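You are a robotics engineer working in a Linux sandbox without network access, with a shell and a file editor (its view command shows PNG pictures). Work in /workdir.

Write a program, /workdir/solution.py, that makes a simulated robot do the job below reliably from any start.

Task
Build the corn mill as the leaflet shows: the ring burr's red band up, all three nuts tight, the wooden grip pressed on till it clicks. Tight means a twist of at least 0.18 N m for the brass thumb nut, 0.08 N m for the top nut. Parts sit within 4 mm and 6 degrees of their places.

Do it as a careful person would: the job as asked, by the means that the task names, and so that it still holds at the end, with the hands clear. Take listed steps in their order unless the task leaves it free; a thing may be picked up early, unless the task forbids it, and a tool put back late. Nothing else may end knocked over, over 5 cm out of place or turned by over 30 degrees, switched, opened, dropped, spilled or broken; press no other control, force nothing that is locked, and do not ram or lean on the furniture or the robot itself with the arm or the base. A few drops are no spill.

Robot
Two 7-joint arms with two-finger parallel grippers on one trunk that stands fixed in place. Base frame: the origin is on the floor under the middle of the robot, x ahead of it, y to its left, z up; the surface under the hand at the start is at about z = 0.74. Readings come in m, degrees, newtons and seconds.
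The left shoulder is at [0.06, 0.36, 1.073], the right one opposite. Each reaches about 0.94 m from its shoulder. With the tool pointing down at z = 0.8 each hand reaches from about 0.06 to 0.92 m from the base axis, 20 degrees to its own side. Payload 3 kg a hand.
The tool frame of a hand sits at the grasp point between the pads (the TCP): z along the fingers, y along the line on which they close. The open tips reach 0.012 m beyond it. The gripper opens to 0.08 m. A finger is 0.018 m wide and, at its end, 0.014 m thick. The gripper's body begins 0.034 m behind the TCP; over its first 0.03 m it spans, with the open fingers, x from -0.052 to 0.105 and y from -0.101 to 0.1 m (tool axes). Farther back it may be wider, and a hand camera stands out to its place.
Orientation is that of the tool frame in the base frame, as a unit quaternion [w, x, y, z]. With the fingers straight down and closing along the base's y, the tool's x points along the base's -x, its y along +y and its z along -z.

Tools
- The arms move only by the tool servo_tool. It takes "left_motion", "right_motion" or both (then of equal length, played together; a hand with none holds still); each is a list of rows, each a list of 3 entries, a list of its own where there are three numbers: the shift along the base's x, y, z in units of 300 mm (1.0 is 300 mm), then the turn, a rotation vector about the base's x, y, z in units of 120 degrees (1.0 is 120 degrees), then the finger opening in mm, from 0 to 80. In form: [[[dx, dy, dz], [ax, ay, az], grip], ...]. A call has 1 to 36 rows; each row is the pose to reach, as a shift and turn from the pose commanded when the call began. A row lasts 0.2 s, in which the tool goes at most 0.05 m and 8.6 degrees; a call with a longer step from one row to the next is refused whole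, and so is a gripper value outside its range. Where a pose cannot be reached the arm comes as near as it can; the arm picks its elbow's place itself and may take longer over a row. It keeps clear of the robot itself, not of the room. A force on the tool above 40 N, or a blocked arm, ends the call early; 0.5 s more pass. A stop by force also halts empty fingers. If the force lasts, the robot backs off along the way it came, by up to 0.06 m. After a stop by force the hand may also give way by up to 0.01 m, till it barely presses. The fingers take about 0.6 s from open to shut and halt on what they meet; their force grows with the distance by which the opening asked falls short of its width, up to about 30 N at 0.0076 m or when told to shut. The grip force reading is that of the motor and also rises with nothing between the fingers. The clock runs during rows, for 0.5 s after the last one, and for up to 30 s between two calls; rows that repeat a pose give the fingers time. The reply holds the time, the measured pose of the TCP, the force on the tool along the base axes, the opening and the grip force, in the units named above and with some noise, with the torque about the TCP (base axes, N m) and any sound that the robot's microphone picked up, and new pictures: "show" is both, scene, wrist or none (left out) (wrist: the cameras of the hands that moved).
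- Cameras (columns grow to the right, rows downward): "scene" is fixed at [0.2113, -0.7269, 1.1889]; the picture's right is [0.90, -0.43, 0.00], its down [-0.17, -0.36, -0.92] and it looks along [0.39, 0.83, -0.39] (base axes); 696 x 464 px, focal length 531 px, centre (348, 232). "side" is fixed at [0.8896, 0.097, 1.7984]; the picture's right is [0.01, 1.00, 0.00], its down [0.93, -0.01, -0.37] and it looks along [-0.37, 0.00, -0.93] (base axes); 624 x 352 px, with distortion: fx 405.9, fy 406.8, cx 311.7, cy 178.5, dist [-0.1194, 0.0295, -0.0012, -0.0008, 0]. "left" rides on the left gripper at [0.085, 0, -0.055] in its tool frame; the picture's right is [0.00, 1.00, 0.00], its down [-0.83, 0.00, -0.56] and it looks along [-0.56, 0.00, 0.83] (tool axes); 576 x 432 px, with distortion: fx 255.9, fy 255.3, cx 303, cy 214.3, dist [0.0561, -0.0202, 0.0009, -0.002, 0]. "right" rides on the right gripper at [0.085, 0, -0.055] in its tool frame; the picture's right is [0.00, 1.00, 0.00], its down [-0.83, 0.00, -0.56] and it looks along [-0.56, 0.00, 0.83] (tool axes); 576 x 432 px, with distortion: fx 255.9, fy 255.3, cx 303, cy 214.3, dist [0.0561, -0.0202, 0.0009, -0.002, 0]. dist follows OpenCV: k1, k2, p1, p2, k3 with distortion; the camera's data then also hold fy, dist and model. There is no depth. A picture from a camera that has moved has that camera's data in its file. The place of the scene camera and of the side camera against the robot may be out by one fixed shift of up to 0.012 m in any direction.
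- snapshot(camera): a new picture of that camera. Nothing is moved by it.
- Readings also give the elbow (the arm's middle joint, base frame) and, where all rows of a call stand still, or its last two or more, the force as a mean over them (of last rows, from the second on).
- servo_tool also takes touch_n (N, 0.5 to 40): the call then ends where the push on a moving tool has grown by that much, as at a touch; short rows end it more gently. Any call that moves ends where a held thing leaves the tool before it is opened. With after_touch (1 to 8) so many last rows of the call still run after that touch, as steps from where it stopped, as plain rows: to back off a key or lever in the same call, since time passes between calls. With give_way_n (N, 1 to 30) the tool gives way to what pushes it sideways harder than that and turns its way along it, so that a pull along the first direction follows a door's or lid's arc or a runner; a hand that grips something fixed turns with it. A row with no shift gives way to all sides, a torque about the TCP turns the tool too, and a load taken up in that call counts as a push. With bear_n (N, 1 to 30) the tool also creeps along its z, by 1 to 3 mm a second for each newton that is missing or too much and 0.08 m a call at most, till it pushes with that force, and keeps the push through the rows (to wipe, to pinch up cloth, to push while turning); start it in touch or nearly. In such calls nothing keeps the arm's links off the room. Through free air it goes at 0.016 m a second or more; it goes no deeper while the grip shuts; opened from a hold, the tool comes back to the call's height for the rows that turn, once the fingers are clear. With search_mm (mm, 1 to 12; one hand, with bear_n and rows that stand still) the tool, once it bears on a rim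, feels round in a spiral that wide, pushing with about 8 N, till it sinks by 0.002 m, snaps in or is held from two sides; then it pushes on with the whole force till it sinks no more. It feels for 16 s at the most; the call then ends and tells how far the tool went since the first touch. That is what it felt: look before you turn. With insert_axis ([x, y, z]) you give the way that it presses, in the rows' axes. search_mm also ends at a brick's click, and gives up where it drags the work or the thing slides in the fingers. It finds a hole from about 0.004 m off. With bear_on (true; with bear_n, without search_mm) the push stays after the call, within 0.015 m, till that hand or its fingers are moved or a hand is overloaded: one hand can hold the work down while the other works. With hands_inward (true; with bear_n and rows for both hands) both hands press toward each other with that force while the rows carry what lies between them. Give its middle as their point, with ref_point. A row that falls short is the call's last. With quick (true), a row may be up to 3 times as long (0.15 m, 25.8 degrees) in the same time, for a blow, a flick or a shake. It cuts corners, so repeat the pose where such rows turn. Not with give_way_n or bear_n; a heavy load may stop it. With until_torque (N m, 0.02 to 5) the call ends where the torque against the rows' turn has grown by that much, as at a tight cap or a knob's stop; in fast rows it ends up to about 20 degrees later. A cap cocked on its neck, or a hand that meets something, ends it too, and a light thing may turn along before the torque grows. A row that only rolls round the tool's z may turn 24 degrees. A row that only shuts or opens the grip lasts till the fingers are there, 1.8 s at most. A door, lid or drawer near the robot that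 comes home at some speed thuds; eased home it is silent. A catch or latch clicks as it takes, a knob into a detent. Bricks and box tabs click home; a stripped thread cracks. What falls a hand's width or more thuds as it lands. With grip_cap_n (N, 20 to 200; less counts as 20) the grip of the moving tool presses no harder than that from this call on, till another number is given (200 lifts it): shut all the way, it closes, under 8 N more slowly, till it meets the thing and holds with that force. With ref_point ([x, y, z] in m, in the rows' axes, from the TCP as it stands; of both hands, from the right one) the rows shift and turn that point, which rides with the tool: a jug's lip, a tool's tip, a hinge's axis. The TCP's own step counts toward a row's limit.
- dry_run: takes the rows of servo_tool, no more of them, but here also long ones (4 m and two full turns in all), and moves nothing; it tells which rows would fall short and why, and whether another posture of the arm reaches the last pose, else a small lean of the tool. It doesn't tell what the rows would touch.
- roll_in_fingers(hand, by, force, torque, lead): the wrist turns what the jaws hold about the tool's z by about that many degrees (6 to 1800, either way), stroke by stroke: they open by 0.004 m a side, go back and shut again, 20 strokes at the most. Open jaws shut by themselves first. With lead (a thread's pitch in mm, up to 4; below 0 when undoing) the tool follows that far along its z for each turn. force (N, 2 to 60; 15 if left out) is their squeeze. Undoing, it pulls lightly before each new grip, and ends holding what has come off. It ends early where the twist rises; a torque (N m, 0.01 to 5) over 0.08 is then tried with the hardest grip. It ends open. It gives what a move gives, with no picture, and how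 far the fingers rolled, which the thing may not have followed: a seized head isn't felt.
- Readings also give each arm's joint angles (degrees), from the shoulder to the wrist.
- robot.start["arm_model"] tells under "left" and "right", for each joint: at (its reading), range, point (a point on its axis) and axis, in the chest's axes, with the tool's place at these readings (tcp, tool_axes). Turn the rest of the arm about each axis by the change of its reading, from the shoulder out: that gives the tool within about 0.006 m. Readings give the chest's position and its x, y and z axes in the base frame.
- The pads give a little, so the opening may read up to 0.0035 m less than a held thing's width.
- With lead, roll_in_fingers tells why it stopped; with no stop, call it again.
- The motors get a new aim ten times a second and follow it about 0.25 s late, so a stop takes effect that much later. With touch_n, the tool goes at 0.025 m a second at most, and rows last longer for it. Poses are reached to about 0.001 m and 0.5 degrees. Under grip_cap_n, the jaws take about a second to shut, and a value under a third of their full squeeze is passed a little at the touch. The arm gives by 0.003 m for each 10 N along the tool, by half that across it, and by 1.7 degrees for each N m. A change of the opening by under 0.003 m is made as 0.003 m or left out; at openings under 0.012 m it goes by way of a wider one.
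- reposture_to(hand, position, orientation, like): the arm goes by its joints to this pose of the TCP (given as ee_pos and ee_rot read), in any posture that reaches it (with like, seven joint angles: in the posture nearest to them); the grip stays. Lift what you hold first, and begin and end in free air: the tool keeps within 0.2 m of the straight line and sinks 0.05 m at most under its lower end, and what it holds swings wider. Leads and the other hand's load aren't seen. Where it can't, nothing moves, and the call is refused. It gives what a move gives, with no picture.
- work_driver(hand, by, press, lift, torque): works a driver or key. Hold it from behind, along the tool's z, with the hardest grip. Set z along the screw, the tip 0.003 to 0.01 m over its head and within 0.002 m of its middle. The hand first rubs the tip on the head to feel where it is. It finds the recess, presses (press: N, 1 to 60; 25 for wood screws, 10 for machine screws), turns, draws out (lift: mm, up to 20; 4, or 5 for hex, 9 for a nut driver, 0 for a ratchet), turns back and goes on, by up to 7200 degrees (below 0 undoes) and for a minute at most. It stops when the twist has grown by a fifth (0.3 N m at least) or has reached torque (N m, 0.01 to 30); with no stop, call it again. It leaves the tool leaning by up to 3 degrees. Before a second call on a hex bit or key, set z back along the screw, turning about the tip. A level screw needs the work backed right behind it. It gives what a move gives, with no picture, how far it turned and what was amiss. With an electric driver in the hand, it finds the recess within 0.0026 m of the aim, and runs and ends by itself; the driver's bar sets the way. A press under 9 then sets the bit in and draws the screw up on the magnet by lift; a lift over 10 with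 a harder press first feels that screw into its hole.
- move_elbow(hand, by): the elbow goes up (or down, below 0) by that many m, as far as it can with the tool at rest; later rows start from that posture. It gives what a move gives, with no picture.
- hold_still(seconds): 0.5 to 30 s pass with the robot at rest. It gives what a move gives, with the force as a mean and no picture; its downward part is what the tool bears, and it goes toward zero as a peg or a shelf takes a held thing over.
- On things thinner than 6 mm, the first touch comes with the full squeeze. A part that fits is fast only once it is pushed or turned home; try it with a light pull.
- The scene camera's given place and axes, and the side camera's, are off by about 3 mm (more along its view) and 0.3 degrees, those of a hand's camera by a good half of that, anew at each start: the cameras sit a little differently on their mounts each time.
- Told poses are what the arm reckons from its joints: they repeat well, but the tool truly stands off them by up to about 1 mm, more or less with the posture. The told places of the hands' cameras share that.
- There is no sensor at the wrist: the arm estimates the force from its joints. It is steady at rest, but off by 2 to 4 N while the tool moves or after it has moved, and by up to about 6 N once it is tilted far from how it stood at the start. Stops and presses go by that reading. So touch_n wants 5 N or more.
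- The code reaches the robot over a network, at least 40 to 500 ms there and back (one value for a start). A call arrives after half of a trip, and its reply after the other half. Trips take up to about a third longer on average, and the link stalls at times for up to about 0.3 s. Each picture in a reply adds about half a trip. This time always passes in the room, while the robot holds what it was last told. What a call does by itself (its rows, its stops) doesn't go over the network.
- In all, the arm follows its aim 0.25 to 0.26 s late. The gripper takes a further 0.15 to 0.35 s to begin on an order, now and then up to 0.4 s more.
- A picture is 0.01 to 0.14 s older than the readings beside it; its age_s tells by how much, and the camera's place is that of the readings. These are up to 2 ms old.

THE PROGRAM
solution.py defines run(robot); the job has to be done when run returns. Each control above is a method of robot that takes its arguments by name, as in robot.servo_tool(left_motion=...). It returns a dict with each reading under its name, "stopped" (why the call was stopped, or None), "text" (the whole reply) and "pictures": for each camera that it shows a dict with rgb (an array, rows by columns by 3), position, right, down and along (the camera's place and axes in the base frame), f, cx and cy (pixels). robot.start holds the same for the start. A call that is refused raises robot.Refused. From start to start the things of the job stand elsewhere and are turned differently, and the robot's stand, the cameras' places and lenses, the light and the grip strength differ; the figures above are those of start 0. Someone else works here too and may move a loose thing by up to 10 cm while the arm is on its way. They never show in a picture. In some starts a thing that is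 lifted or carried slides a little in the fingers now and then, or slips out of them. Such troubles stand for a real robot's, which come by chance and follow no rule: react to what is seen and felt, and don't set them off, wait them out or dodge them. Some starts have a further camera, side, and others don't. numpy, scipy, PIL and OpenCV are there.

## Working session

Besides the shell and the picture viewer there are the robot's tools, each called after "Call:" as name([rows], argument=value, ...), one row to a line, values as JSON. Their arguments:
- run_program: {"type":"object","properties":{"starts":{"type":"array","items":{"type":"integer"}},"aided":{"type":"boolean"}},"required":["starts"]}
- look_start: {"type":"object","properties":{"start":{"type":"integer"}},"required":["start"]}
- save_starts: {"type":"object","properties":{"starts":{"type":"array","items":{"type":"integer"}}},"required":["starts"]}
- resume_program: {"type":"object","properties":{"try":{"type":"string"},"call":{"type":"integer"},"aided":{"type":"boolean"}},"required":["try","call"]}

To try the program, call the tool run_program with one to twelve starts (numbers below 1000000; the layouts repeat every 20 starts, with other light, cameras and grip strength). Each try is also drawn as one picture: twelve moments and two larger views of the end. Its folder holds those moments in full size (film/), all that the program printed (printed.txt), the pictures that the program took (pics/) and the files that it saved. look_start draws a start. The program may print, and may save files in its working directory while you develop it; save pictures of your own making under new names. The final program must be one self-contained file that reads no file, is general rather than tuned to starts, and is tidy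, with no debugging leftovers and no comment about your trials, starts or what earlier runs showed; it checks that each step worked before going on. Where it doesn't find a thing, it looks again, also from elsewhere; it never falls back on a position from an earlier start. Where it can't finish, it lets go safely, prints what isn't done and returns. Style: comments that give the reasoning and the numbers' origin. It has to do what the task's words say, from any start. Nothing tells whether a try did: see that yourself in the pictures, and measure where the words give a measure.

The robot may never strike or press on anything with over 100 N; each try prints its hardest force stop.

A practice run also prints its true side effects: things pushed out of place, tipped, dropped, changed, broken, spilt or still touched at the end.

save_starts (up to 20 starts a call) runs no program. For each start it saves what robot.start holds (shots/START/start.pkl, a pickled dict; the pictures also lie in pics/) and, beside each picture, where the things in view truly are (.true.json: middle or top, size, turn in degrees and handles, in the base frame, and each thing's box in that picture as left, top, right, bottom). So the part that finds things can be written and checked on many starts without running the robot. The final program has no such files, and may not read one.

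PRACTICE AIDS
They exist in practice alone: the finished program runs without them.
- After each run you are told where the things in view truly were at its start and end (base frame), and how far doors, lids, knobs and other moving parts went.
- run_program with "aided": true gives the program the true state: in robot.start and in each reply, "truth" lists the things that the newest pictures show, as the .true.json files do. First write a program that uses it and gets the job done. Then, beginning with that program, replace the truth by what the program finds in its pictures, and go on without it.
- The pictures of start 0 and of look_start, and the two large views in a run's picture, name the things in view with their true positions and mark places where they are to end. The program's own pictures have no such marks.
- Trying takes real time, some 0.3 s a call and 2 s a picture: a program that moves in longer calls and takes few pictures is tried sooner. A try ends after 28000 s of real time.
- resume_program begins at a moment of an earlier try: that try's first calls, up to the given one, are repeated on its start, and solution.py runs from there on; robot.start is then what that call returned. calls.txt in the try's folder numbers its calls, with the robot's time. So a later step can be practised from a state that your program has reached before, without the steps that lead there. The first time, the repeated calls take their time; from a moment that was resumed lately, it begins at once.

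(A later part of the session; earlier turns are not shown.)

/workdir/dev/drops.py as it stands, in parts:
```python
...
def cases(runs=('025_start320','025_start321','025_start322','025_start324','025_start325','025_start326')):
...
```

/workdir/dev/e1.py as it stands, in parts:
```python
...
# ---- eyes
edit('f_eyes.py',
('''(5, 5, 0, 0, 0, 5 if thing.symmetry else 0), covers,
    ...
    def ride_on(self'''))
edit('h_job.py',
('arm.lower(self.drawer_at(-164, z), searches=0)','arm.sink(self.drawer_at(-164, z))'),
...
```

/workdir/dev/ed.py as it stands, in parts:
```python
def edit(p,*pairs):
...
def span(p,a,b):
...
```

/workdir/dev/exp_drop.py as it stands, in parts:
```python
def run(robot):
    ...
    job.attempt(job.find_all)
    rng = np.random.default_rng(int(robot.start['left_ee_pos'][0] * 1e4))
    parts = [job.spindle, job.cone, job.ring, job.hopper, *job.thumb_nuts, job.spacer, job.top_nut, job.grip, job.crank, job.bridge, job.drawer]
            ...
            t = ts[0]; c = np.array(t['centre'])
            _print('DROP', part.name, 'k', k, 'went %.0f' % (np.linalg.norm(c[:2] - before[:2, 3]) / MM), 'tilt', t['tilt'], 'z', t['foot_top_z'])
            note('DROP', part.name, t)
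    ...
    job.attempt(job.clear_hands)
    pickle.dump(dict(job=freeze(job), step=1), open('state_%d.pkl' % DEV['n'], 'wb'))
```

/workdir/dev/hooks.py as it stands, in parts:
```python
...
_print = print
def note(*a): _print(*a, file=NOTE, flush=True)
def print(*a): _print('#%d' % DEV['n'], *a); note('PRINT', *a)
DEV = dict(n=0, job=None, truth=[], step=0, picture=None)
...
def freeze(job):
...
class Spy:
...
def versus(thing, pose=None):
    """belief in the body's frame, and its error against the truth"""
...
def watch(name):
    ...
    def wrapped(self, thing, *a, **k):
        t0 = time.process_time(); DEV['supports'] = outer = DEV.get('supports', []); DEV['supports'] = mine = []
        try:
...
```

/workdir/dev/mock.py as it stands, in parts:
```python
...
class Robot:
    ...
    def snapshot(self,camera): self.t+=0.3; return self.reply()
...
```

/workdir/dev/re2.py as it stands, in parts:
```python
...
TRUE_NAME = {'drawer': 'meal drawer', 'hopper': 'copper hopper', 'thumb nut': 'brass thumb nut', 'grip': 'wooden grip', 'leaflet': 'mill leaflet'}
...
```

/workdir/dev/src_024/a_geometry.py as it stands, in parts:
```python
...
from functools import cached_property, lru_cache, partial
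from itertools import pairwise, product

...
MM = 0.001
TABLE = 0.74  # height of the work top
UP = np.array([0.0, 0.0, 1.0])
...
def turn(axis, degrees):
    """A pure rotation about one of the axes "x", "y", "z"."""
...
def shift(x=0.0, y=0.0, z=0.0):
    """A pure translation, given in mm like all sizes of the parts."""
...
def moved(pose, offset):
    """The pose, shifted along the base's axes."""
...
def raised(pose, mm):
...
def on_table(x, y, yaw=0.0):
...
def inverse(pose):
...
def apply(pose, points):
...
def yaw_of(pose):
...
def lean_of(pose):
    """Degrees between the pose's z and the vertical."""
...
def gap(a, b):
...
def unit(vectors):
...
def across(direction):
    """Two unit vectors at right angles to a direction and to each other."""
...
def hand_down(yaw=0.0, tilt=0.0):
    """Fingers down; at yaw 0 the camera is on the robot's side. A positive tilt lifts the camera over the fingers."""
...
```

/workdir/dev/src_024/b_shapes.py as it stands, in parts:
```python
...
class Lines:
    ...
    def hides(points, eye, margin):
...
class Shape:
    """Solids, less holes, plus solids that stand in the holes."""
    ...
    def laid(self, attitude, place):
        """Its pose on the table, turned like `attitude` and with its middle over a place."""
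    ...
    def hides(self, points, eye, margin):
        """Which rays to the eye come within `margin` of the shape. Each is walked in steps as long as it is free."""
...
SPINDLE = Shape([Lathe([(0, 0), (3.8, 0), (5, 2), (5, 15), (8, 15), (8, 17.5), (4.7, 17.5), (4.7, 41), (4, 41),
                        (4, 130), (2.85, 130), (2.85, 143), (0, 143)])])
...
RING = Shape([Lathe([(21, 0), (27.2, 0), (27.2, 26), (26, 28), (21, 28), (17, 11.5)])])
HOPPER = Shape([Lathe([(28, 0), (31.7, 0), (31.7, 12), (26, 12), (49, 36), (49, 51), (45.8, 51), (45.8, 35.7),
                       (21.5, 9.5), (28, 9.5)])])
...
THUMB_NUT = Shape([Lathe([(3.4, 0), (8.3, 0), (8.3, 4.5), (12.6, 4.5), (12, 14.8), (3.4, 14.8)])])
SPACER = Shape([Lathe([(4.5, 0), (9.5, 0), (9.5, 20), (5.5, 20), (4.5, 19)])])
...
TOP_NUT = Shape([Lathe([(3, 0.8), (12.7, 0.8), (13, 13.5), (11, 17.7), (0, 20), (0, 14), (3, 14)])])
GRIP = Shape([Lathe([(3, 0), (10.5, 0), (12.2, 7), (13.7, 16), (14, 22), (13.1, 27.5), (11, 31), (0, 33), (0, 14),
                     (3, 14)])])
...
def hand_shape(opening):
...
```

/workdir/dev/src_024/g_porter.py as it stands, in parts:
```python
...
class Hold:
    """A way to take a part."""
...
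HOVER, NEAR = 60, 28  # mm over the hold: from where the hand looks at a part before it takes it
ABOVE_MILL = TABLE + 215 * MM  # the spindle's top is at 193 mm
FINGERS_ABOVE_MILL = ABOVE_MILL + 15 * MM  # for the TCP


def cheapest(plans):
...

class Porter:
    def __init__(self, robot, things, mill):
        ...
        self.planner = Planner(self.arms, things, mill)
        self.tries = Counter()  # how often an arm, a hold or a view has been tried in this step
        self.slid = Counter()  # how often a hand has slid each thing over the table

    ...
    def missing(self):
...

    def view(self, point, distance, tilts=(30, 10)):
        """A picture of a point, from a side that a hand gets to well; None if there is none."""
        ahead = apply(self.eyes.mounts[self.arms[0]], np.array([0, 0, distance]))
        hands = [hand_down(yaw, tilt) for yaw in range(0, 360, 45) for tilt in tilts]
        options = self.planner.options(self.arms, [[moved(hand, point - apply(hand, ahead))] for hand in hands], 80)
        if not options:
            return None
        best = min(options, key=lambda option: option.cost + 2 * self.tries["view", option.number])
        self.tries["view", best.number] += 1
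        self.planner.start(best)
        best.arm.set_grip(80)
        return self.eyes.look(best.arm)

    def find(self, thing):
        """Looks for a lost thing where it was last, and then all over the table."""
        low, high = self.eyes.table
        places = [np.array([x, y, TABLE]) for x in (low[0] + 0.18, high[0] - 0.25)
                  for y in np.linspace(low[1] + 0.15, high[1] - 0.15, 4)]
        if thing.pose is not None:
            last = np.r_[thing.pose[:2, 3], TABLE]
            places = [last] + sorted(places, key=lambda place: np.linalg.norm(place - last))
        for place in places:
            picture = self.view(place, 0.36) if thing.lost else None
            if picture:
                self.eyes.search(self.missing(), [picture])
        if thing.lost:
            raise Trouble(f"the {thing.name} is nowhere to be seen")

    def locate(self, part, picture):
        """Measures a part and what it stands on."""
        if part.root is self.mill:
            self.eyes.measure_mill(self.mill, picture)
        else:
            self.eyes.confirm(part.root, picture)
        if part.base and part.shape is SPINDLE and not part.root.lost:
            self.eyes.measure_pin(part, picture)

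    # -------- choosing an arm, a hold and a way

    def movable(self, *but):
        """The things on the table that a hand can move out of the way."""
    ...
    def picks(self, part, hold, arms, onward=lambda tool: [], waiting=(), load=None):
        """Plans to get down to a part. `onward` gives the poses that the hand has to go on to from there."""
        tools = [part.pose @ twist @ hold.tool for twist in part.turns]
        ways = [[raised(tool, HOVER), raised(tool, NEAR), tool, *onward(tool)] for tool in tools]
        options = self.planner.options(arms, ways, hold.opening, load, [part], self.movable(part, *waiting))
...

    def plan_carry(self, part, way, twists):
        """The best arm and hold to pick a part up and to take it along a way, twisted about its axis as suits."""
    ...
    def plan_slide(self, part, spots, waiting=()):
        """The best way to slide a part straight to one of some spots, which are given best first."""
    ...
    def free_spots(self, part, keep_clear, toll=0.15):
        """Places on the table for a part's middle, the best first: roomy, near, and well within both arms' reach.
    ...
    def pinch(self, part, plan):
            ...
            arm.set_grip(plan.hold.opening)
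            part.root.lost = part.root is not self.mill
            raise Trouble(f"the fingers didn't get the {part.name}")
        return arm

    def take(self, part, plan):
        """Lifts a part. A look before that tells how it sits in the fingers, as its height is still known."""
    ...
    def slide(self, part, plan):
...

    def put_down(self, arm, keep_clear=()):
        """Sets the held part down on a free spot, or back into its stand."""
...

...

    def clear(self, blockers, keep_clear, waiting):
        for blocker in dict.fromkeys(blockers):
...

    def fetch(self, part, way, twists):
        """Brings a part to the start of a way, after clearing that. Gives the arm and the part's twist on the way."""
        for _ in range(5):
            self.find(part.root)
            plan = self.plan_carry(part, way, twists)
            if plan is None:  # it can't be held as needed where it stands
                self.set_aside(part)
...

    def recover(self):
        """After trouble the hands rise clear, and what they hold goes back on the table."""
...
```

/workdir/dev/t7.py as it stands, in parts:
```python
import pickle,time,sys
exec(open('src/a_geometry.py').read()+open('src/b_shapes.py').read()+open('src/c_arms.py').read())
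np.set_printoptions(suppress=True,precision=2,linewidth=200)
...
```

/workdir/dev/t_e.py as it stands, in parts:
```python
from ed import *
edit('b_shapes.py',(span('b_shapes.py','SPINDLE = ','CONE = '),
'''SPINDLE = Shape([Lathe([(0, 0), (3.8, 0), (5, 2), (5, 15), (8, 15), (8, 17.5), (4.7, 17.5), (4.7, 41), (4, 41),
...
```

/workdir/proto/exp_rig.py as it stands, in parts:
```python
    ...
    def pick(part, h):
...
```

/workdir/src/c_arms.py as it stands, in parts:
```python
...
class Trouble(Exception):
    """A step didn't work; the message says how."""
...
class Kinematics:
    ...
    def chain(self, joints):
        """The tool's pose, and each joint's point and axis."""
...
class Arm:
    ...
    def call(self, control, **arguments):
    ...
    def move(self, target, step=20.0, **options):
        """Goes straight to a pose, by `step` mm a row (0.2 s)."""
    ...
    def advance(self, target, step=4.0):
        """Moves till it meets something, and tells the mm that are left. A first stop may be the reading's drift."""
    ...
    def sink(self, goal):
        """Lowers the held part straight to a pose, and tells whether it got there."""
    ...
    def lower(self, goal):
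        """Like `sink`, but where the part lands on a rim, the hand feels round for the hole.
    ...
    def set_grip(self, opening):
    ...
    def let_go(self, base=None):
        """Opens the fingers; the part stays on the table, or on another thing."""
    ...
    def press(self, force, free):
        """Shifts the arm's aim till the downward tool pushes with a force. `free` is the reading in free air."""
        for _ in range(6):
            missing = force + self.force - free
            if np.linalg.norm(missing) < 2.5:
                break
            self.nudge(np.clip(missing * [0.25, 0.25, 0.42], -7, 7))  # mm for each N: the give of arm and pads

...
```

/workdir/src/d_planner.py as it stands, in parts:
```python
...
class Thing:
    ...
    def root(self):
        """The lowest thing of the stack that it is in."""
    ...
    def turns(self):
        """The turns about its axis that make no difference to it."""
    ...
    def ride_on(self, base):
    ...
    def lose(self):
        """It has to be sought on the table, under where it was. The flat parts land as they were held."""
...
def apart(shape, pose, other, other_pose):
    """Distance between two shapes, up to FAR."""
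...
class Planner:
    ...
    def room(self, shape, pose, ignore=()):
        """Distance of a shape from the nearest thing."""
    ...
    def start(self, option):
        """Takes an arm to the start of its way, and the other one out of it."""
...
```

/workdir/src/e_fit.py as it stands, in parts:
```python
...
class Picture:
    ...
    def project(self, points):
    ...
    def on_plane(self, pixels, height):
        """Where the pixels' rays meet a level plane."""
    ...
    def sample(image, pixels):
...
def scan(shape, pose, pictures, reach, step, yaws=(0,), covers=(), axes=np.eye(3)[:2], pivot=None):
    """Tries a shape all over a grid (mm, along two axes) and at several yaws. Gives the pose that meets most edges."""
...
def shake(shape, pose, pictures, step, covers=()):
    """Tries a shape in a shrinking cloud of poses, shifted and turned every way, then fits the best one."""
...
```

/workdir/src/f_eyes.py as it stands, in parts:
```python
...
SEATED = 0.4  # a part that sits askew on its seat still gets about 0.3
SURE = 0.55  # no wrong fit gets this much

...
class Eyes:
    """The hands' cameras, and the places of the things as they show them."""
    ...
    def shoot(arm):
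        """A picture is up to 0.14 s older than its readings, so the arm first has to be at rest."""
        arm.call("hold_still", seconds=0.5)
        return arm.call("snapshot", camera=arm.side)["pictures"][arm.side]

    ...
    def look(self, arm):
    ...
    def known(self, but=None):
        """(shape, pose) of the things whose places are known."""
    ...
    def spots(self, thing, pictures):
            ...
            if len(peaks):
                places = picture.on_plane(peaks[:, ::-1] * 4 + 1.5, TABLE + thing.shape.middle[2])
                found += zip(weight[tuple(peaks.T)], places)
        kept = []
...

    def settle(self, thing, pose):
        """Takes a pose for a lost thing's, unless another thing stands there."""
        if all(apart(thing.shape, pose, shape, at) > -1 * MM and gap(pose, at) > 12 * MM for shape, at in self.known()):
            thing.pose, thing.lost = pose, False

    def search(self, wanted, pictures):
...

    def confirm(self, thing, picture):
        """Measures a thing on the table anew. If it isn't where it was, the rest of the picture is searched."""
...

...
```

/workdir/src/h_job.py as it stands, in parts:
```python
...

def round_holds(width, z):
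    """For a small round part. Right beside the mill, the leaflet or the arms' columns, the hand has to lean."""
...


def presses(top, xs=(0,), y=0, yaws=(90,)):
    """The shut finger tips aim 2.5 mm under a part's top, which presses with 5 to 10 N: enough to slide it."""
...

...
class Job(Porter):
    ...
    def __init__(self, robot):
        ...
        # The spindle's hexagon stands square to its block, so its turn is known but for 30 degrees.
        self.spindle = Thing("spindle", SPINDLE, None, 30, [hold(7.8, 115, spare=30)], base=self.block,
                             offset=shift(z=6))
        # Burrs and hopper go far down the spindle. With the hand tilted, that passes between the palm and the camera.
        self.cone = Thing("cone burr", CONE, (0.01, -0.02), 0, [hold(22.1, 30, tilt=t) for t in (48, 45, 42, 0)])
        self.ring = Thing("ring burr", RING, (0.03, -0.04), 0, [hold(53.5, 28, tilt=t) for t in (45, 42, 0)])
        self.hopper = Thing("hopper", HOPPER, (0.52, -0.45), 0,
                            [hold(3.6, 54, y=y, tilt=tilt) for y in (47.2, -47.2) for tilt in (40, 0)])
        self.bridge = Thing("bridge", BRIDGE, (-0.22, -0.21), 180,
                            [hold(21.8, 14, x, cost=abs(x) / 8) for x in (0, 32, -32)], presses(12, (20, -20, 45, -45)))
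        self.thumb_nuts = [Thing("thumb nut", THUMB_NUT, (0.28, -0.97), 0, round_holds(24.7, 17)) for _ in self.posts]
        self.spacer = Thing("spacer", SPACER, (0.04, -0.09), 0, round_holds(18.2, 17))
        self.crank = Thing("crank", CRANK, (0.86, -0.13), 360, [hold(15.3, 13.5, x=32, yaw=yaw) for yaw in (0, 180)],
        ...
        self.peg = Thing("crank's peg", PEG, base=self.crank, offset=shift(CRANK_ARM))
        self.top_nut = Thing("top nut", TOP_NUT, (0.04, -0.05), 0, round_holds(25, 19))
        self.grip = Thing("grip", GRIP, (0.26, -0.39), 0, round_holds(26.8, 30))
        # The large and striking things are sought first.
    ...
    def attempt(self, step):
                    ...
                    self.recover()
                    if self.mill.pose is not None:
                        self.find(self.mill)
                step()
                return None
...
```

View /workdir/v/a.png

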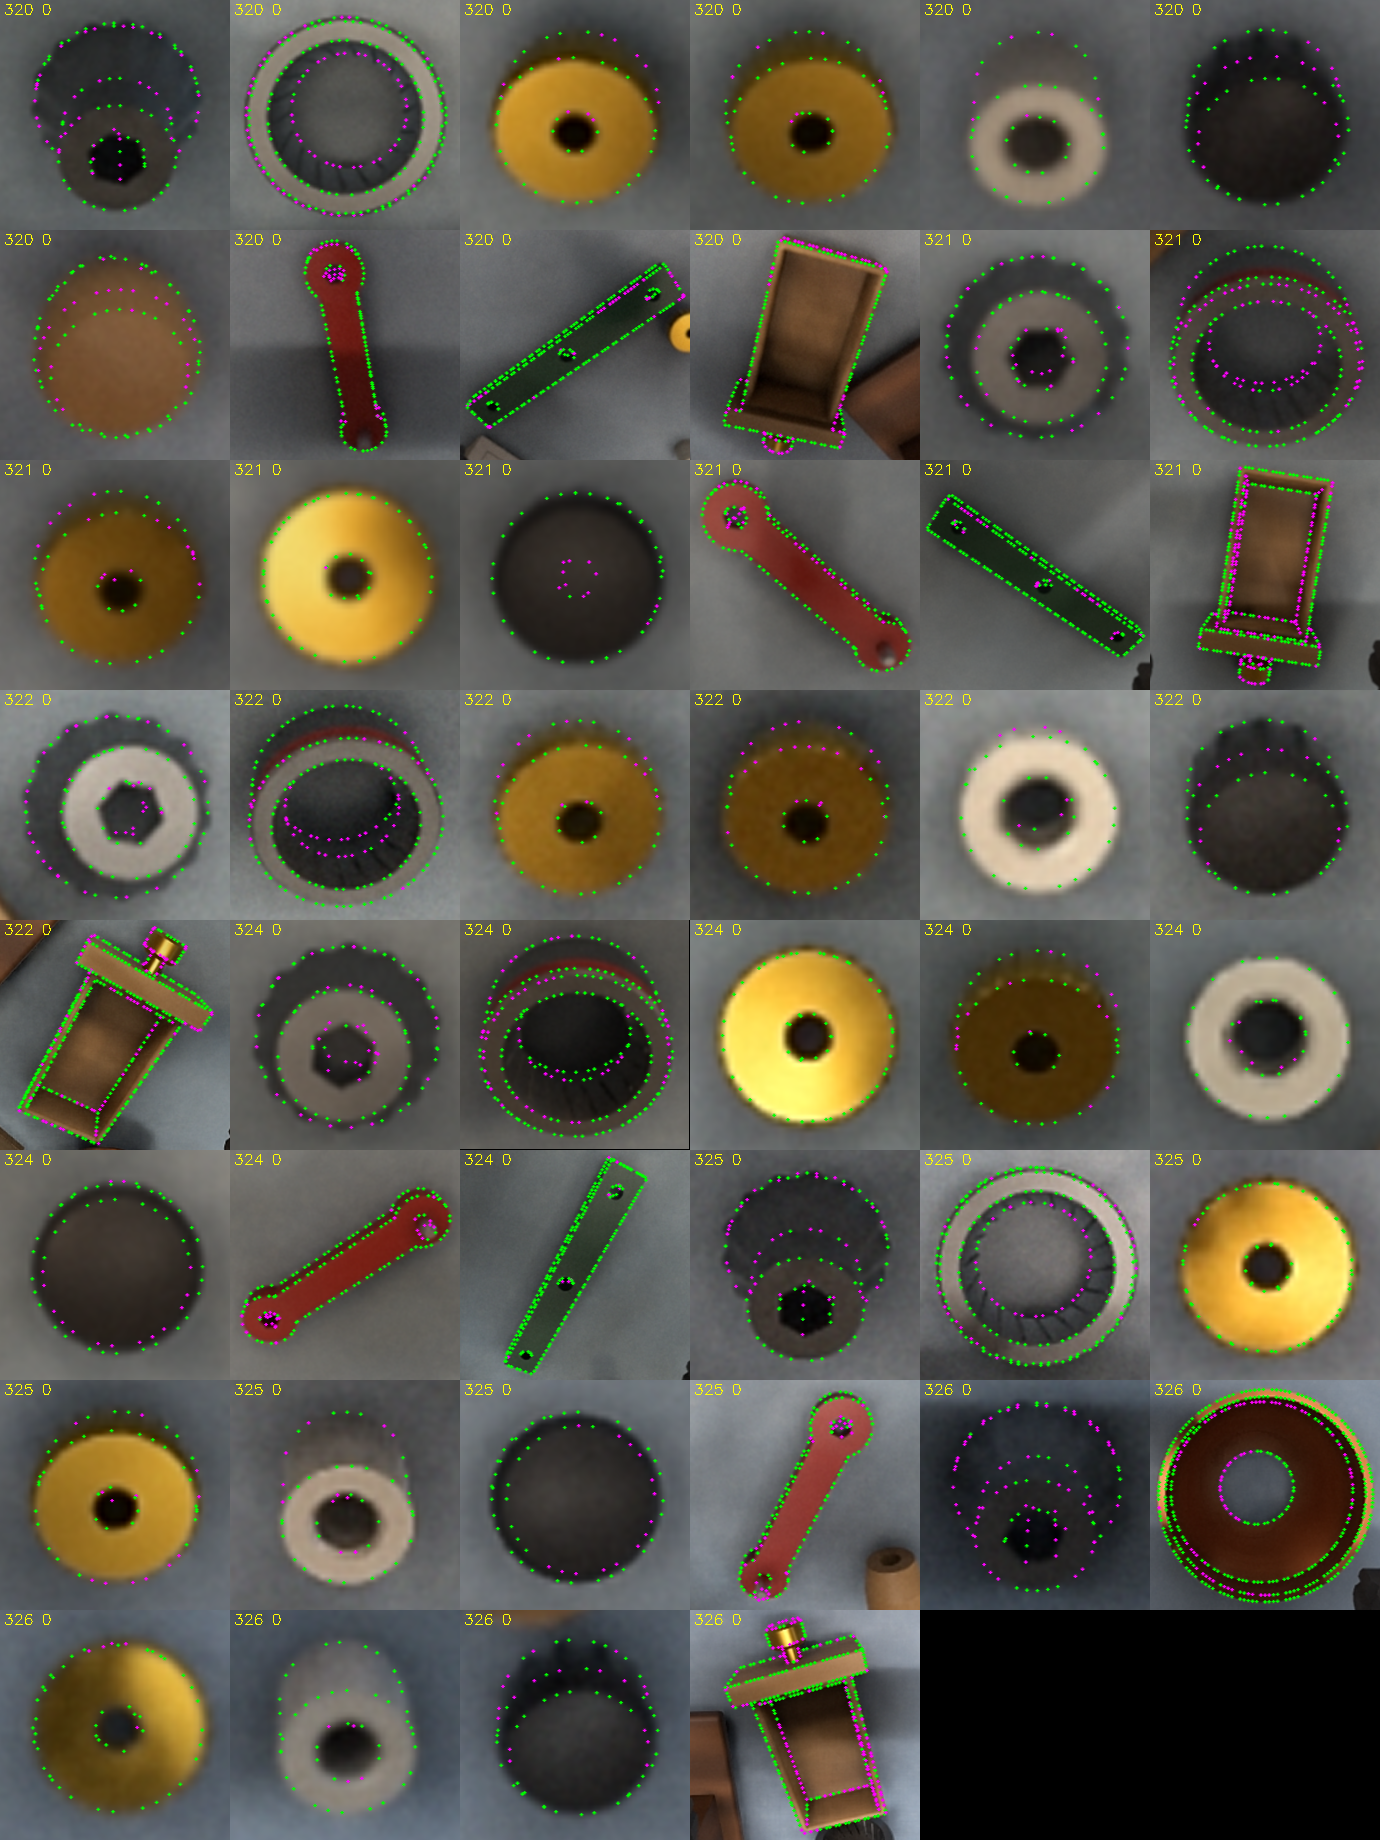

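```bash
cd /workdir/dev && cat > e2.py <<'E'
from ed import *
edit('b_shapes.py',
('''HOPPER = Shape(''','''RED_BAND = np.array([turn("z", angle)[:3, :3] @ [27.2, 0, 21.5] for angle in range(0, 360, 10)]) * MM  # on the ring
HOPPER = Shape('''))
edit('f_eyes.py',
('''    def confirm(self''','''    def merit(self, thing, found, pictures):
        """Rates a fit of a fallen part. Several parts have much the same edges either way up, so more has to count."""
        pose = found.pose
        sunk = max(0.0, -thing.shape.height(pose) / MM - 2.5)
        merit = found.support + 0.06 * (lean_of(pose) < UPRIGHT) - 0.03 * sunk
        if thing.shape is RING:
            facing = [RED_BAND[~RING.hides(RED_BAND, apply(inverse(pose), picture.eye), -0.1 * MM)] for picture in pictures]
            reds = [picture.sample(picture.tints, picture.project(apply(pose, points)))[:, 0]
                    for picture, points in zip(pictures, facing) if len(points)]
            merit += 0.5 * np.clip(np.percentile(np.hstack([0, *reds]), 75), 0, 0.3)  # 0 on steel, 0.3 on the band
        return merit

    def examine(self, thing, place, pictures):
        """Seeks a round part near a place, however it lies there. The pictures are from different sides."""
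        shape, covers, fits = thing.shape, self.covers(thing, on_table(*place[:2])), []
        radius = shape.radius / MM
        step = min(radius / 7, np.median(shape.high - shape.low) / MM / 4, 6)
        sight = unit(pictures[0].eye - place)
        for lean in range(0, 181, 20):
            yaws = np.arange(0, 360, np.degrees(2 * step / radius)) if lean % 180 else (0,)
            pose = scan(shape, shape.laid(turn("y", lean), place), pictures[:1], 0.7 * radius, step, yaws, covers)
            # If it is propped on something, it is nearer to the first camera than it seemed.
            pose = scan(shape, moved(pose, 12 * MM * sight), pictures, 15, step, covers=covers,
                        axes=[sight, across(sight)[0]])
            fits.append(shake(shape, pose, pictures, step, covers))
        found = max(fits, key=lambda each: self.merit(thing, each, pictures))
        if found.support * math.sqrt(0.1 + 0.9 * self.colour_match(thing, found.pose, pictures, covers)) > SEATED - 0.05:
            on_top = shape.height(found.pose) < 5 * MM
            stands = on_top and lean_of(found.pose) < UPRIGHT
            attitude = np.eye(4) if stands else found.pose
            self.settle(thing, shape.laid(attitude, apply(found.pose, shape.middle)) if on_top else found.pose, 3 * MM)
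            thing.fell = thing.lost or not stands

    def confirm(self'''),
('''    def settle(self, thing, pose):
        """Takes a pose for a lost thing's, unless another thing stands there."""
        if all(apart(thing.shape, pose, shape, at) > -1 * MM and gap(pose, at) > 12 * MM for shape, at in self.known()):''',
'''    def settle(self, thing, pose, overlap=1 * MM):
        """Takes a pose for a lost thing's, unless another thing stands there."""
        if all(apart(thing.shape, pose, shape, at) > -overlap and gap(pose, at) > 12 * MM for shape, at in self.known()):'''),
('''SURE = 0.55''','''UPRIGHT = 12  # degrees; a small part that stands may seem to lean by 9
SURE = 0.55'''))
edit('g_porter.py',
(span('g_porter.py','    def view(self','    def locate('),'''    def view(self, point, distance, tilts=(30, 10)):
        """A picture of a point, from a side that a hand gets to well and hasn't just looked from; else None."""
        ahead = apply(self.eyes.mounts[self.arms[0]], np.array([0, 0, distance]))
        hands = [hand_down(yaw, tilt) for yaw in range(0, 360, 45) for tilt in tilts]
        tools = [moved(hand, point - apply(hand, ahead)) for hand in hands]
        sides = np.array([hand[:3, 1] for hand in hands])
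        stale = [1.5 * (1 + side @ self.last_side) for side in sides]
        options = self.planner.options(self.arms, [[raised(tool, HOVER), tool] for tool in tools], 80)
        for option in sorted(options, key=lambda option: option.cost + stale[option.number])[:4]:
            with suppress(NoWay):
                self.planner.start(option)
                option.arm.set_grip(80)
                option.arm.advance(option.way[-1], 10)
                self.last_side = sides[option.number]
                return self.eyes.look(option.arm)
        return None

    def seek_fallen(self, part, picture):
        """Looks closely, from two sides, at what might be a fallen part in a picture."""
        if part.stand and not part.stand.lost:  # the spindle may have slid back into its block
            last = part.pose
            part.ride_on(part.stand)
            part.offset = IN_STAND
            if self.eyes.measure_pin(part, picture):
                return
            part.pose = last
            part.lose()
        for spot in self.eyes.spots(part, [picture])[:4]:
            close = [self.view(spot, 0.18 + part.shape.radius, (10, -10)) for _ in range(2 * part.lost)]
            if any(close):
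                self.eyes.examine(part, spot, [*filter(None, close), picture])

    def find(self, thing):
        """Looks for a lost thing where it was last, and then all over the table."""
        low, high = self.eyes.table
        places = [np.array([x, y, TABLE]) for x in (low[0] + 0.18, high[0] - 0.25)
                  for y in np.linspace(low[1] + 0.15, high[1] - 0.15, 4)]
        if thing.pose is not None:
            last = np.r_[thing.pose[:2, 3], TABLE]
            places = [last] + sorted(places, key=lambda place: np.linalg.norm(place - last))
        for place in places:
            picture = self.view(place, 0.36) if thing.lost else None
            if picture:
                self.eyes.search(self.missing(), [picture])
                if thing.lost and thing.fell:
                    self.seek_fallen(thing, picture)
        if thing.lost:
            thing.fell = bool(thing.waists)  # the next search reckons with that, too
            raise Trouble(f"the {thing.name} is nowhere to be seen")

'''),
('''        self.slid = Counter()''','''        self.last_side = np.zeros(3)  # the tool's y in the last view
        self.slid = Counter()'''),
('how often an arm, a hold or a view has been tried','how often an arm or a hold has been tried'),
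('''FINGERS_ABOVE_MILL = ABOVE_MILL + 15 * MM  # for the TCP
''','''FINGERS_ABOVE_MILL = ABOVE_MILL + 15 * MM  # for the TCP
IN_STAND = shift(z=6)  # the spindle's pose in its block
'''),
('''class Porter:''','''def passes(part, pose, tool, opening):
    """Can the open hand go straight down to a part, or up from it?"""
    return all(apart(hand_shape(round(opening)), raised(tool, height), part.shape, pose) > 1 * MM
               for height in (0, 8, 16, 25, 40))


def landings(part, offset):
    """The poses over the base's origin in which a part that is held so can be let go, the most upright first.

    The hand tilts by 75 degrees at most. Where it would touch the table, the part falls the last mm.
    """
    upright = math.degrees(math.atan2(offset[0, 2], -offset[2, 2]))
    for tilt in np.linspace(np.clip(upright, -75, 75), 0, 1 + math.ceil(abs(upright) / 5)):
        pose = part.shape.laid(hand_down(0, tilt) @ offset, np.zeros(2))
        fall = max(0.0, 2 * MM - hand_shape(80).height(pose @ inverse(offset)))
        if fall < 9 * MM:
            yield moved(pose, UP * fall)


def turning_holds(part):
    """Holds on a part that has fallen over, those first that leave it most upright.

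    The fingers close along the level line across its axis, so that it rises as the hand tilts the other way.
    """
    pose, holds = part.pose, []
    bearing = math.degrees(math.atan2(pose[1, 2], pose[0, 2]))
    sides = range(0, 360, 30 if abs(pose[2, 2]) > 0.99 else 180)
    for (width, y, z), side, tilt in product(part.waists, sides, range(-60, 61, 10)):
        hand = hand_down(bearing + side, tilt)
        tool = moved(hand, apply(pose, UP * z * MM) + y * MM * hand[:3, 1])
        rise = max(0.0, 2 - hand_shape(80).height(tool) / MM)  # up to 13 mm, the pads still reach the part's axis
        hold = Hold(width, inverse(pose) @ raised(tool, rise), spare=part.holds[0].spare)
        landing = next(landings(part, inverse(hold.tool)), None)
        if rise < 13 and landing is not None and passes(part, pose, pose @ hold.tool, hold.opening) and passes(
                part, landing, landing @ hold.tool, hold.release):
            hold.cost = lean_of(landing) / 5 + (rise + part.shape.height(landing) / MM) / 3
            holds.append(hold)
    return sorted(holds, key=lambda hold: hold.cost)


class Porter:'''),
('for twist in part.turns]\n        ways = [[raised(tool, HOVER), raised(tool, NEAR)','for twist in part.turns[:1 if part.fell else None]]\n        ways = [[raised(tool, HOVER), raised(tool, NEAR)'),
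('''            part.root.lost = part.root is not self.mill
''','''            if part.root is not self.mill:
                part.lose()
'''),
(span('g_porter.py','    def put_down(','    def clear('),'''    def plan_landing(self, arm, keep_clear):
        """Where the held part goes: back into its stand, or on a free spot. Gives that stand, the pose and the way."""
        part, spots = arm.held, self.free_spots(arm.held, keep_clear)[:12]
        choices = ((None, [moved(turn("z", yaw) @ landing, [*spot, 0]) for yaw in range(0, 360, 30)])
                   for landing in landings(part, part.offset) for spot in spots)
        if part.stand:
            choices = chain([(part.stand, [part.stand.pose @ IN_STAND @ twist for twist in part.turns])], choices)
        for stand, poses in choices:
            ways = [[raised(pose, height) @ inverse(part.offset) for height in (HOVER, 2)] for pose in poses]
            if options := self.planner.options([arm], ways, arm.release, None if stand else (part.shape, part.offset)):
                return stand, poses[options[0].number], options[0]
        raise Trouble(f"there is no place to put the {part.name} down")

    def put_down(self, arm, keep_clear=()):
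        part = arm.held
        stand, pose, option = self.plan_landing(arm, keep_clear)
        self.planner.start(option)
        picture = self.eyes.look(arm)
        with suppress(Trouble):  # then it is lowered as it was taken
            self.eyes.measure_load(part, picture)
        self.eyes.review(picture, stand)
        if stand:
            planned = stand.pose
            self.eyes.confirm(stand, picture)
            pose = stand.pose @ inverse(planned) @ pose
            if stand.lost or gap(stand.pose, planned) > 10 * MM or not arm.lower(raised(pose, -1)):
                raise Trouble(f"the {part.name} doesn't go back into its stand")
        elif self.planner.room(part.shape, pose) < 1.5 * MM:
            raise Trouble(f"the spot for the {part.name} is taken")
        stands = stand or arm.sink(raised(pose, -1)) and lean_of(pose) < 4 and part.shape.height(pose) < 3 * MM
        arm.let_go(stand)
        arm.move(raised(arm.pose, HOVER))
        if stands:
            part.pose = pose if stand else part.shape.laid(turn("z", yaw_of(pose)), apply(pose, part.shape.middle))
            self.locate(part, self.eyes.look(arm))
        else:
            part.lose()
            self.find(part)

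    def plan_lift(self, part, waiting):
        plans = []
        for hold in turning_holds(part) if part.fell else sorted(part.holds, key=lambda hold: hold.cost):
            if plans and cheapest(plans).cost < hold.cost + 0.5:
                break
            plans += self.picks(part, hold, self.arms, waiting=waiting)
        return cheapest(plans)

    def set_aside(self, part, keep_clear=(), waiting=()):
        """Moves a part to a roomy spot, and stands it up. `waiting` are the parts for whose sake that is done."""
        lift = self.plan_lift(part, waiting)
        toll = 0.9 / 3 ** self.slid[part]  # a short slide first; if that didn't help, a longer one
        plan = lift or self.plan_slide(part, self.free_spots(part, keep_clear, toll), waiting)
        if plan is None:
            raise Trouble(f"no hand gets at the {part.name}")
        self.clear(plan.pick.blockers, [*keep_clear, *plan.pick.sweep], [*waiting, part])
        if lift:
            self.put_down(self.take(part, plan), keep_clear)
        else:
            self.slide(part, plan)

'''),
('''        for _ in range(5):
            self.find(part.root)
            plan = self.plan_carry(part, way, twists)
            if plan is None:  # it can't be held as needed where it stands''','''        for _ in range(6):
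            self.find(part.root)
            plan = None if part.fell else self.plan_carry(part, way, twists)
            if plan is None:  # it can't be held as needed, as it stands or lies'''))
edit('a_geometry.py',('import pairwise, product','import chain, pairwise, product'))
edit('h_job.py',
('''Thing("spindle", SPINDLE, None, 30, [hold(7.8, 115, spare=30)], base=self.block,
                             offset=shift(z=6))''','''Thing("spindle", SPINDLE, (0.03, -0.04), 30, [hold(7.8, 115, spare=30)],
                             waists=[(7.8, 0, z) for z in (75, 95, 55)], base=self.block, offset=IN_STAND)'''),
('[hold(22.1, 30, tilt=t) for t in (48, 45, 42, 0)])','[hold(22.1, 30, tilt=t) for t in (48, 45, 42, 0)],\n                          waists=[(22.1, 0, 26)])'),
('[hold(53.5, 28, tilt=t) for t in (45, 42, 0)])','[hold(53.5, 28, tilt=t) for t in (45, 42, 0)],\n                          waists=[(53.5, 0, 18), (53.5, 0, 10)])'),
('[hold(3.6, 54, y=y, tilt=tilt) for y in (47.2, -47.2) for tilt in (40, 0)])','[hold(3.6, 53, y=y, tilt=tilt) for y in (47.2, -47.2) for tilt in (40, 0)],\n                            waists=[(3.6, 47.2, 53), (3.6, -47.2, 53), (63, 0, 2)])'),
('''        self.thumb_nuts = [Thing("thumb nut", THUMB_NUT, (0.28, -0.97), 0, round_holds(24.7, 17)) for _ in self.posts]
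''','''        self.thumb_nuts = [small_part("thumb nut", THUMB_NUT, (0.28, -0.97), 24.7, 17) for _ in self.posts]
'''),
('Thing("spacer", SPACER, (0.04, -0.09), 0, round_holds(18.2, 17))','small_part("spacer", SPACER, (0.04, -0.09), 18.2, 17)'),
('Thing("top nut", TOP_NUT, (0.04, -0.05), 0, round_holds(25, 19))','small_part("top nut", TOP_NUT, (0.04, -0.05), 25, 19)'),
('Thing("grip", GRIP, (0.26, -0.39), 0, round_holds(26.8, 30))','small_part("grip", GRIP, (0.26, -0.39), 26.8, 30)'),
(span('h_job.py','def round_holds','def presses'),'''def small_part(name, shape, tint, width, z):
    """A small round part. Right beside the mill, the leaflet or the arms' columns, the hand has to lean to take it."""
    holds = [hold(width, z, tilt=tilt, cost=cost) for tilt, cost in ((0, 0), (20, 2.5), (-20, 4), (35, 4.5), (10, 5))]
    return Thing(name, shape, tint, 0, holds, waists=[(width, 0, z - 5)])


'''),
('''                    if self.mill.pose is not None:
                        self.find(self.mill)
''','''                    for thing in self.things:  # no way is safe till these are found
                        if thing.pose is not None and (thing is self.mill or thing.fell):
                            self.find(thing)
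'''))
E
python e2.py && cd .. && dev/build.sh dev
```

```text
2411 solution.py
```

```bash
cd /workdir/dev && cat > e3.py <<'E'
from ed import *
edit('g_porter.py',
(span('g_porter.py','    def seek_fallen','        for spot in self.eyes.spots'),'''    def seek_in_stand(self, part):
        """The spindle may have slid back into its block."""
        last = part.pose
        self.find(part.stand)
        part.ride_on(part.stand)
        part.offset = IN_STAND
        picture = self.view(apply(part.pose, part.shape.middle), 0.25, (10, -10))
        if not (picture and self.locate(part, picture)):
            part.pose = last
            part.lose()

    def seek_fallen(self, part, picture):
        """Looks closely, from two sides, at what might be a fallen part in a picture."""
'''),
('''        low, high = self.eyes.table
        places = [np''','''        if thing.lost and thing.stand:
            self.seek_in_stand(thing)
        low, high = self.eyes.table
        places = [np'''),
('''"""Measures a part and what it stands on."""''','''"""Measures a part and what it stands on, and tells whether they are there."""'''),
('''        if part.base and part.shape is SPINDLE and not part.root.lost:
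            self.eyes.measure_pin(part, picture)
''','''        if part.root.lost:
            return False
        return part.root is not part.stand or self.eyes.measure_pin(part, picture)
'''))
edit('f_eyes.py',('''                places = picture.on_plane(peaks[:, ::-1] * 4 + 1.5, TABLE + thing.shape.middle[2])
''','''                height = min(thing.shape.high - thing.shape.low) / 2 if thing.fell else thing.shape.middle[2]
                places = picture.on_plane(peaks[:, ::-1] * 4 + 1.5, TABLE + height)
'''))
E
python e3.py; grep -n "self.locate" ../src/*.py
cat > exp_right.py <<'E'

_examine = Eyes.examine
def examine(self, thing, place, pictures):
    t0 = time.process_time(); DEV['supports'] = []; _examine(self, thing, place, pictures)
    note('      examine', place / MM, versus(thing), 'fell', thing.fell, DEV['supports'], '(%.0fs)' % (time.process_time() - t0))
Eyes.examine = examine
def run(robot):
    robot = Spy(robot); job = Job(robot); DEV['job'] = job; DEV['truth'] = robot.start.get('truth', [])
    with open('log.pkl', 'ab') as f: pickle.dump(dict(n=0, where='start', start={k: v for k, v in robot.start.items()}), f)
    job.attempt(job.find_all)
    rng = np.random.default_rng(int(robot.start['left_ee_pos'][0] * 1e4))
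    def state(part):
        ts = []
        for cam in ('scene', 'left', 'right'):
            ts += [t for t in robot.robot.snapshot(camera=cam)['truth'] if t['name'] == TRUE_NAME.get(part.name, part.name)]; DEV['n'] += 1
            if ts: break
        return [(t['tilt'], t['foot_top_z']) for t in ts[:2]]
    for part in [job.spindle, job.grip, job.hopper, job.ring, [job.cone, job.spacer, job.top_nut, job.thumb_nuts[0]][rng.integers(4)]]:
        try:
            job.tries.clear(); job.find(part.root)
            plan = job.plan_lift(part, ())
            if plan is None or plan.pick.blockers: _print('SKIP', part.name); continue
            before = part.pose
            arm = job.take(part, plan)
            place = before[:3, 3] + 0.06 * rng.uniform() * unit(job.mill.pose[:3, 3] - before[:3, 3]) + np.r_[rng.normal(size=2) * 0.02, 0]
            ways = []
            for _ in range(30):
                tilt = rng.choice([-1, 1]) * rng.uniform(45, 75) if part is not job.spindle else rng.uniform(-20, 20)
                pose = raised(part.shape.laid(hand_down(rng.uniform(0, 360), tilt) @ part.offset, place + np.r_[rng.normal(size=2) * 0.02, 0]), rng.uniform(25, 60))
                ways.append([raised(pose, 40) @ inverse(part.offset), pose @ inverse(part.offset)])
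            options = [o for o in job.planner.options([arm], ways, 60, (part.shape, part.offset)) if o.cost < 8]
            if not options: _print('SKIP', part.name, 'no drop pose'); job.put_down(arm); continue
            o = options[rng.integers(len(options))]; job.planner.start(o); arm.move(o.way[-1])
            arm.held = None; part.lose(); arm.set_grip(arm.release + 6); arm.call('hold_still', seconds=2); job.recover()
            _print('DROP', part.name, state(part), '#%d' % DEV['n']); note('==== DROP', part.name)
            pickle.dump(dict(job=freeze(job), step=1), open('state_%d.pkl' % DEV['n'], 'wb'))
            def stand():
                for count in range(5):
                    job.find(part.root)
                    if not part.fell: return _print('  stands after', count)
                    job.set_aside(part)
                raise Trouble('still lying')
            job.attempt(stand)
            _print('  END', part.name, state(part), '#%d' % DEV['n'])
            if part.lost: part.fell = False
        except Trouble as e:
            _print('trouble', part.name, e)
            job.attempt(job.recover)
    job.attempt(job.clear_hands)
E
cat > t_exam.py <<'E'
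from drops import *
import sys
ims=[];lab=[]
new=Job.__new__(Job)
for c in cases():
    if len(c['views'])<3 or c['name'] in('crank','drawer','bridge') or (c['truth']['tilt']<10 and c['name'] not in sys.argv[1:]): continue
    J,arm,P0,e=at(c['run'],c['views'][0]); pics=[at(c['run'],n)[2] for n in c['views'][1:]]
    cen=np.array(c['truth']['centre'])
    for t in J.things: t.fell=False
    thing=min((t for t in J.things if t.name==c['name']),key=lambda t:np.linalg.norm(t.pose[:3,3]-cen))
    if thing.tint is None: thing.tint=(0.03,-0.04)
    thing.fell=thing.lost=True
    t0=time.process_time()
    sp=J.eyes.spots(thing,[P0]); d=[round(np.linalg.norm((s-cen)[:2])/MM) for s in sp]
    place=sp[int(np.argmin(d))]
    J.eyes.examine(thing,place,pics+[P0]); pose=thing.pose
    print(c['run'][-3:],c['name'],'tilt',c['truth']['tilt'],'spots',d[:5],'LOST' if thing.lost else '','fell',thing.fell,'err',((apply(pose,thing.shape.middle)-cen)/MM).round(1),'h %.1f lean %.0f'%(thing.shape.height(pose)/MM,lean_of(pose)),'%.0fs'%(time.process_time()-t0),flush=True)
    if thing.fell and not thing.lost:
        thing.waists={'spindle':[(7.8, 0, z) for z in (75, 95, 55)],'ring burr':[(53.5, 0, 18), (53.5, 0, 10)],'hopper':[(3.6, 47.2, 53), (3.6, -47.2, 53), (63, 0, 2)],'grip':[(26.8,0,25)]}[thing.name]
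        t0=time.process_time(); H=turning_holds(thing)
        for h in H[:3]:
            tool=pose@h.tool; L=next(landings(thing,inverse(h.tool)))
            print('     hold cost %.1f w %.0f at'%(h.cost,h.width),(h.tool[:3,3]/MM).round(0),'tilt %.0f'%np.degrees(np.arcsin(tool[2,0])),'-> tilt %.0f lean %.0f fall %.0f'%(np.degrees(np.arcsin((L@h.tool)[2,0])),lean_of(L),thing.shape.height(L)/MM),len(H),'%.1fs'%(time.process_time()-t0))
E
python t_exam.py "ring burr" grip hopper
```

```text
../src/g_porter.py:141:        if not (picture and self.locate(part, picture)):
../src/g_porter.py:254:            self.locate(part, picture)
../src/g_porter.py:334:            self.locate(part, self.eyes.look(arm))
320 spindle tilt 83 spots [22, 175, 220, 518, 311] LOST fell True err [ 1.5  0.  -9. ] h -2.0 lean 90 6s
320 ring burr tilt 0 spots [7, 147, 184, 110, 100]  fell False err [-0.2  0.1  0. ] h 0.0 lean 0 4s
320 hopper tilt 180 spots [6, 247, 384, 179]  fell True err [ 0.4 -0.2  0.6] h 0.0 lean 180 8s
     hold cost 15.5 w 63 at [-0.  0.  2.] tilt -40 -> tilt 72 lean 68 fall 6 144 2.3s
     hold cost 15.5 w 63 at [-0.  0.  2.] tilt -40 -> tilt 72 lean 68 fall 6 144 2.3s
     hold cost 15.5 w 63 at [-0.  0.  2.] tilt -40 -> tilt 72 lean 68 fall 6 144 2.3s
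320 grip tilt 0 spots [1, 394, 137, 136, 173]  fell False err [0.1 0.7 0.5] h 0.0 lean 0 3s
321 ring burr tilt 0 spots [13, 98, 220, 211, 192]  fell False err [-0.2 -0.2  0. ] h 0.0 lean 0 5s
321 grip tilt 88 spots [1, 94, 95, 246, 135]  fell True err [-0.3  0.6 -0.3] h 0.0 lean 86 3s
     hold cost 0.9 w 27 at [-3.  0. 25.] tilt -30 -> tilt 56 lean 0 fall 0 20 0.3s
     hold cost 1.7 w 27 at [-2.  0. 25.] tilt 50 -> tilt -36 lean 0 fall 3 20 0.3s
     hold cost 2.9 w 27 at [-2.  0. 25.] tilt -20 -> tilt 66 lean 0 fall 7 20 0.3s
322 spindle tilt 102 spots [14, 214, 145, 147, 349]  fell True err [0.1 1.1 1. ] h 0.0 lean 103 5s
     hold cost 0.0 w 8 at [ 0. -0. 75.] tilt 50 -> tilt -53 lean 0 fall 0 44 0.6s
     hold cost 0.0 w 8 at [ 0. -0. 75.] tilt -30 -> tilt 73 lean 0 fall 0 44 0.6s
     hold cost 0.0 w 8 at [ 0. -0. 55.] tilt -30 -> tilt 73 lean 0 fall 0 44 0.6s
322 ring burr tilt 0 spots [11, 153, 246, 166, 201]  fell False err [0.2 0.6 0. ] h 0.0 lean 0 4s
322 hopper tilt 39 spots [25, 378, 168, 252, 336]  fell True err [0.3 0.1 0.7] h 0.0 lean 39 8s
     hold cost 0.0 w 4 at [33. 34. 53.] tilt -0 -> tilt -39 lean 0 fall 0 36 0.6s
     hold cost 0.0 w 4 at [33. 34. 53.] tilt 10 -> tilt -29 lean 0 fall 0 36 0.6s
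     hold cost 0.0 w 4 at [33. 34. 53.] tilt 20 -> tilt -19 lean 0 fall 0 36 0.6s
322 grip tilt 88 spots [4, 267, 149, 121, 211]  fell True err [-0.1  0.5 -0.2] h 0.0 lean 88 3s
     hold cost 0.9 w 27 at [-3.  1. 25.] tilt -30 -> tilt 58 lean 0 fall 0 20 0.2s
     hold cost 2.9 w 27 at [-2.  1. 25.] tilt 50 -> tilt -38 lean 0 fall 6 20 0.2s
     hold cost 3.5 w 27 at [-2.  1. 25.] tilt -20 -> tilt 68 lean 0 fall 8 20 0.2s
324 spindle tilt 102 spots [15, 315, 183, 199, 397] LOST fell True err [  1.5   0.  -11. ] h -2.0 lean 90 5s
324 ring burr tilt 0 spots [11, 67, 180, 128, 127]  fell False err [ 0.1 -1.2  0. ] h 0.0 lean 0 4s
324 hopper tilt 64 spots [7, 324, 214, 216, 287] LOST fell True err [  0.    0.  -13.5] h 0.0 lean 0 8s
324 grip tilt 88 spots [6, 111, 376, 217, 312]  fell True err [ 0.1 -0.6 -0.1] h 0.0 lean 89 3s
     hold cost 1.0 w 27 at [-3.  0. 25.] tilt -30 -> tilt 59 lean 0 fall 0 20 0.2s
     hold cost 2.9 w 27 at [-2.  0. 25.] tilt -20 -> tilt 64 lean 5 fall 4 20 0.2s
     hold cost 3.7 w 27 at [-11.   1.  25.] tilt 60 -> tilt -29 lean 0 fall 0 20 0.2s
325 spindle tilt 86 spots [19, 180, 348, 383, 255]  fell True err [ 1.7 -0.5  1.7] h 17.3 lean 80 5s
     hold cost 0.0 w 8 at [ 0. -0. 75.] tilt 20 -> tilt -60 lean 0 fall 0 50 0.6s
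     hold cost 0.0 w 8 at [ 0. -0. 75.] tilt -20 -> tilt 60 lean 0 fall 0 50 0.6s
     hold cost 0.0 w 8 at [ 0. -0. 75.] tilt -10 -> tilt 70 lean 0 fall 0 50 0.6s
325 ring burr tilt 0 spots [4, 232, 279, 126, 114]  fell False err [ 0.4 -0.6  0. ] h 0.0 lean 0 7s
325 hopper tilt 161 spots [22, 203, 276, 256, 351]  fell True err [0.8 0.2 0.2] h 0.0 lean 161 12s
     hold cost 15.4 w 63 at [-0. -0.  2.] tilt -20 -> tilt 72 lean 68 fall 5 21 0.6s
     hold cost 15.7 w 63 at [-0. -0.  2.] tilt -10 -> tilt 75 lean 76 fall 2 21 0.6s
     hold cost 15.8 w 63 at [-0. -0.  2.] tilt -50 -> tilt 75 lean 74 fall 3 21 0.6s
326 ring burr tilt 90 spots [15, 91, 528, 165, 362]  fell True err [ 0.5 -0.3  0.3] h 0.0 lean 90 5s
     hold cost 0.0 w 54 at [ 0.  0. 18.] tilt 60 -> tilt -30 lean 0 fall 0 44 0.7s
     hold cost 2.2 w 54 at [ 0.  0. 18.] tilt -30 -> tilt 60 lean 0 fall 7 44 0.7s
     hold cost 2.3 w 54 at [ 0.  0. 10.] tilt 60 -> tilt -30 lean 0 fall 7 44 0.7s
326 hopper tilt 0 spots [8, 303, 248, 258, 397]  fell False err [ 0.2 -0.5  0.5] h 0.0 lean 0 11s
326 grip tilt 88 spots [3, 122, 76, 252, 91]  fell True err [ 0.5 -0.3 -0.3] h 0.0 lean 87 4s
     hold cost 0.9 w 27 at [-3. -1. 25.] tilt -30 -> tilt 57 lean 0 fall 0 20 0.2s
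     hold cost 2.6 w 27 at [-2. -1. 25.] tilt 50 -> tilt -37 lean 0 fall 5 20 0.2s
     hold cost 3.3 w 27 at [-2. -1. 25.] tilt -20 -> tilt 67 lean 0 fall 8 20 0.2s
```

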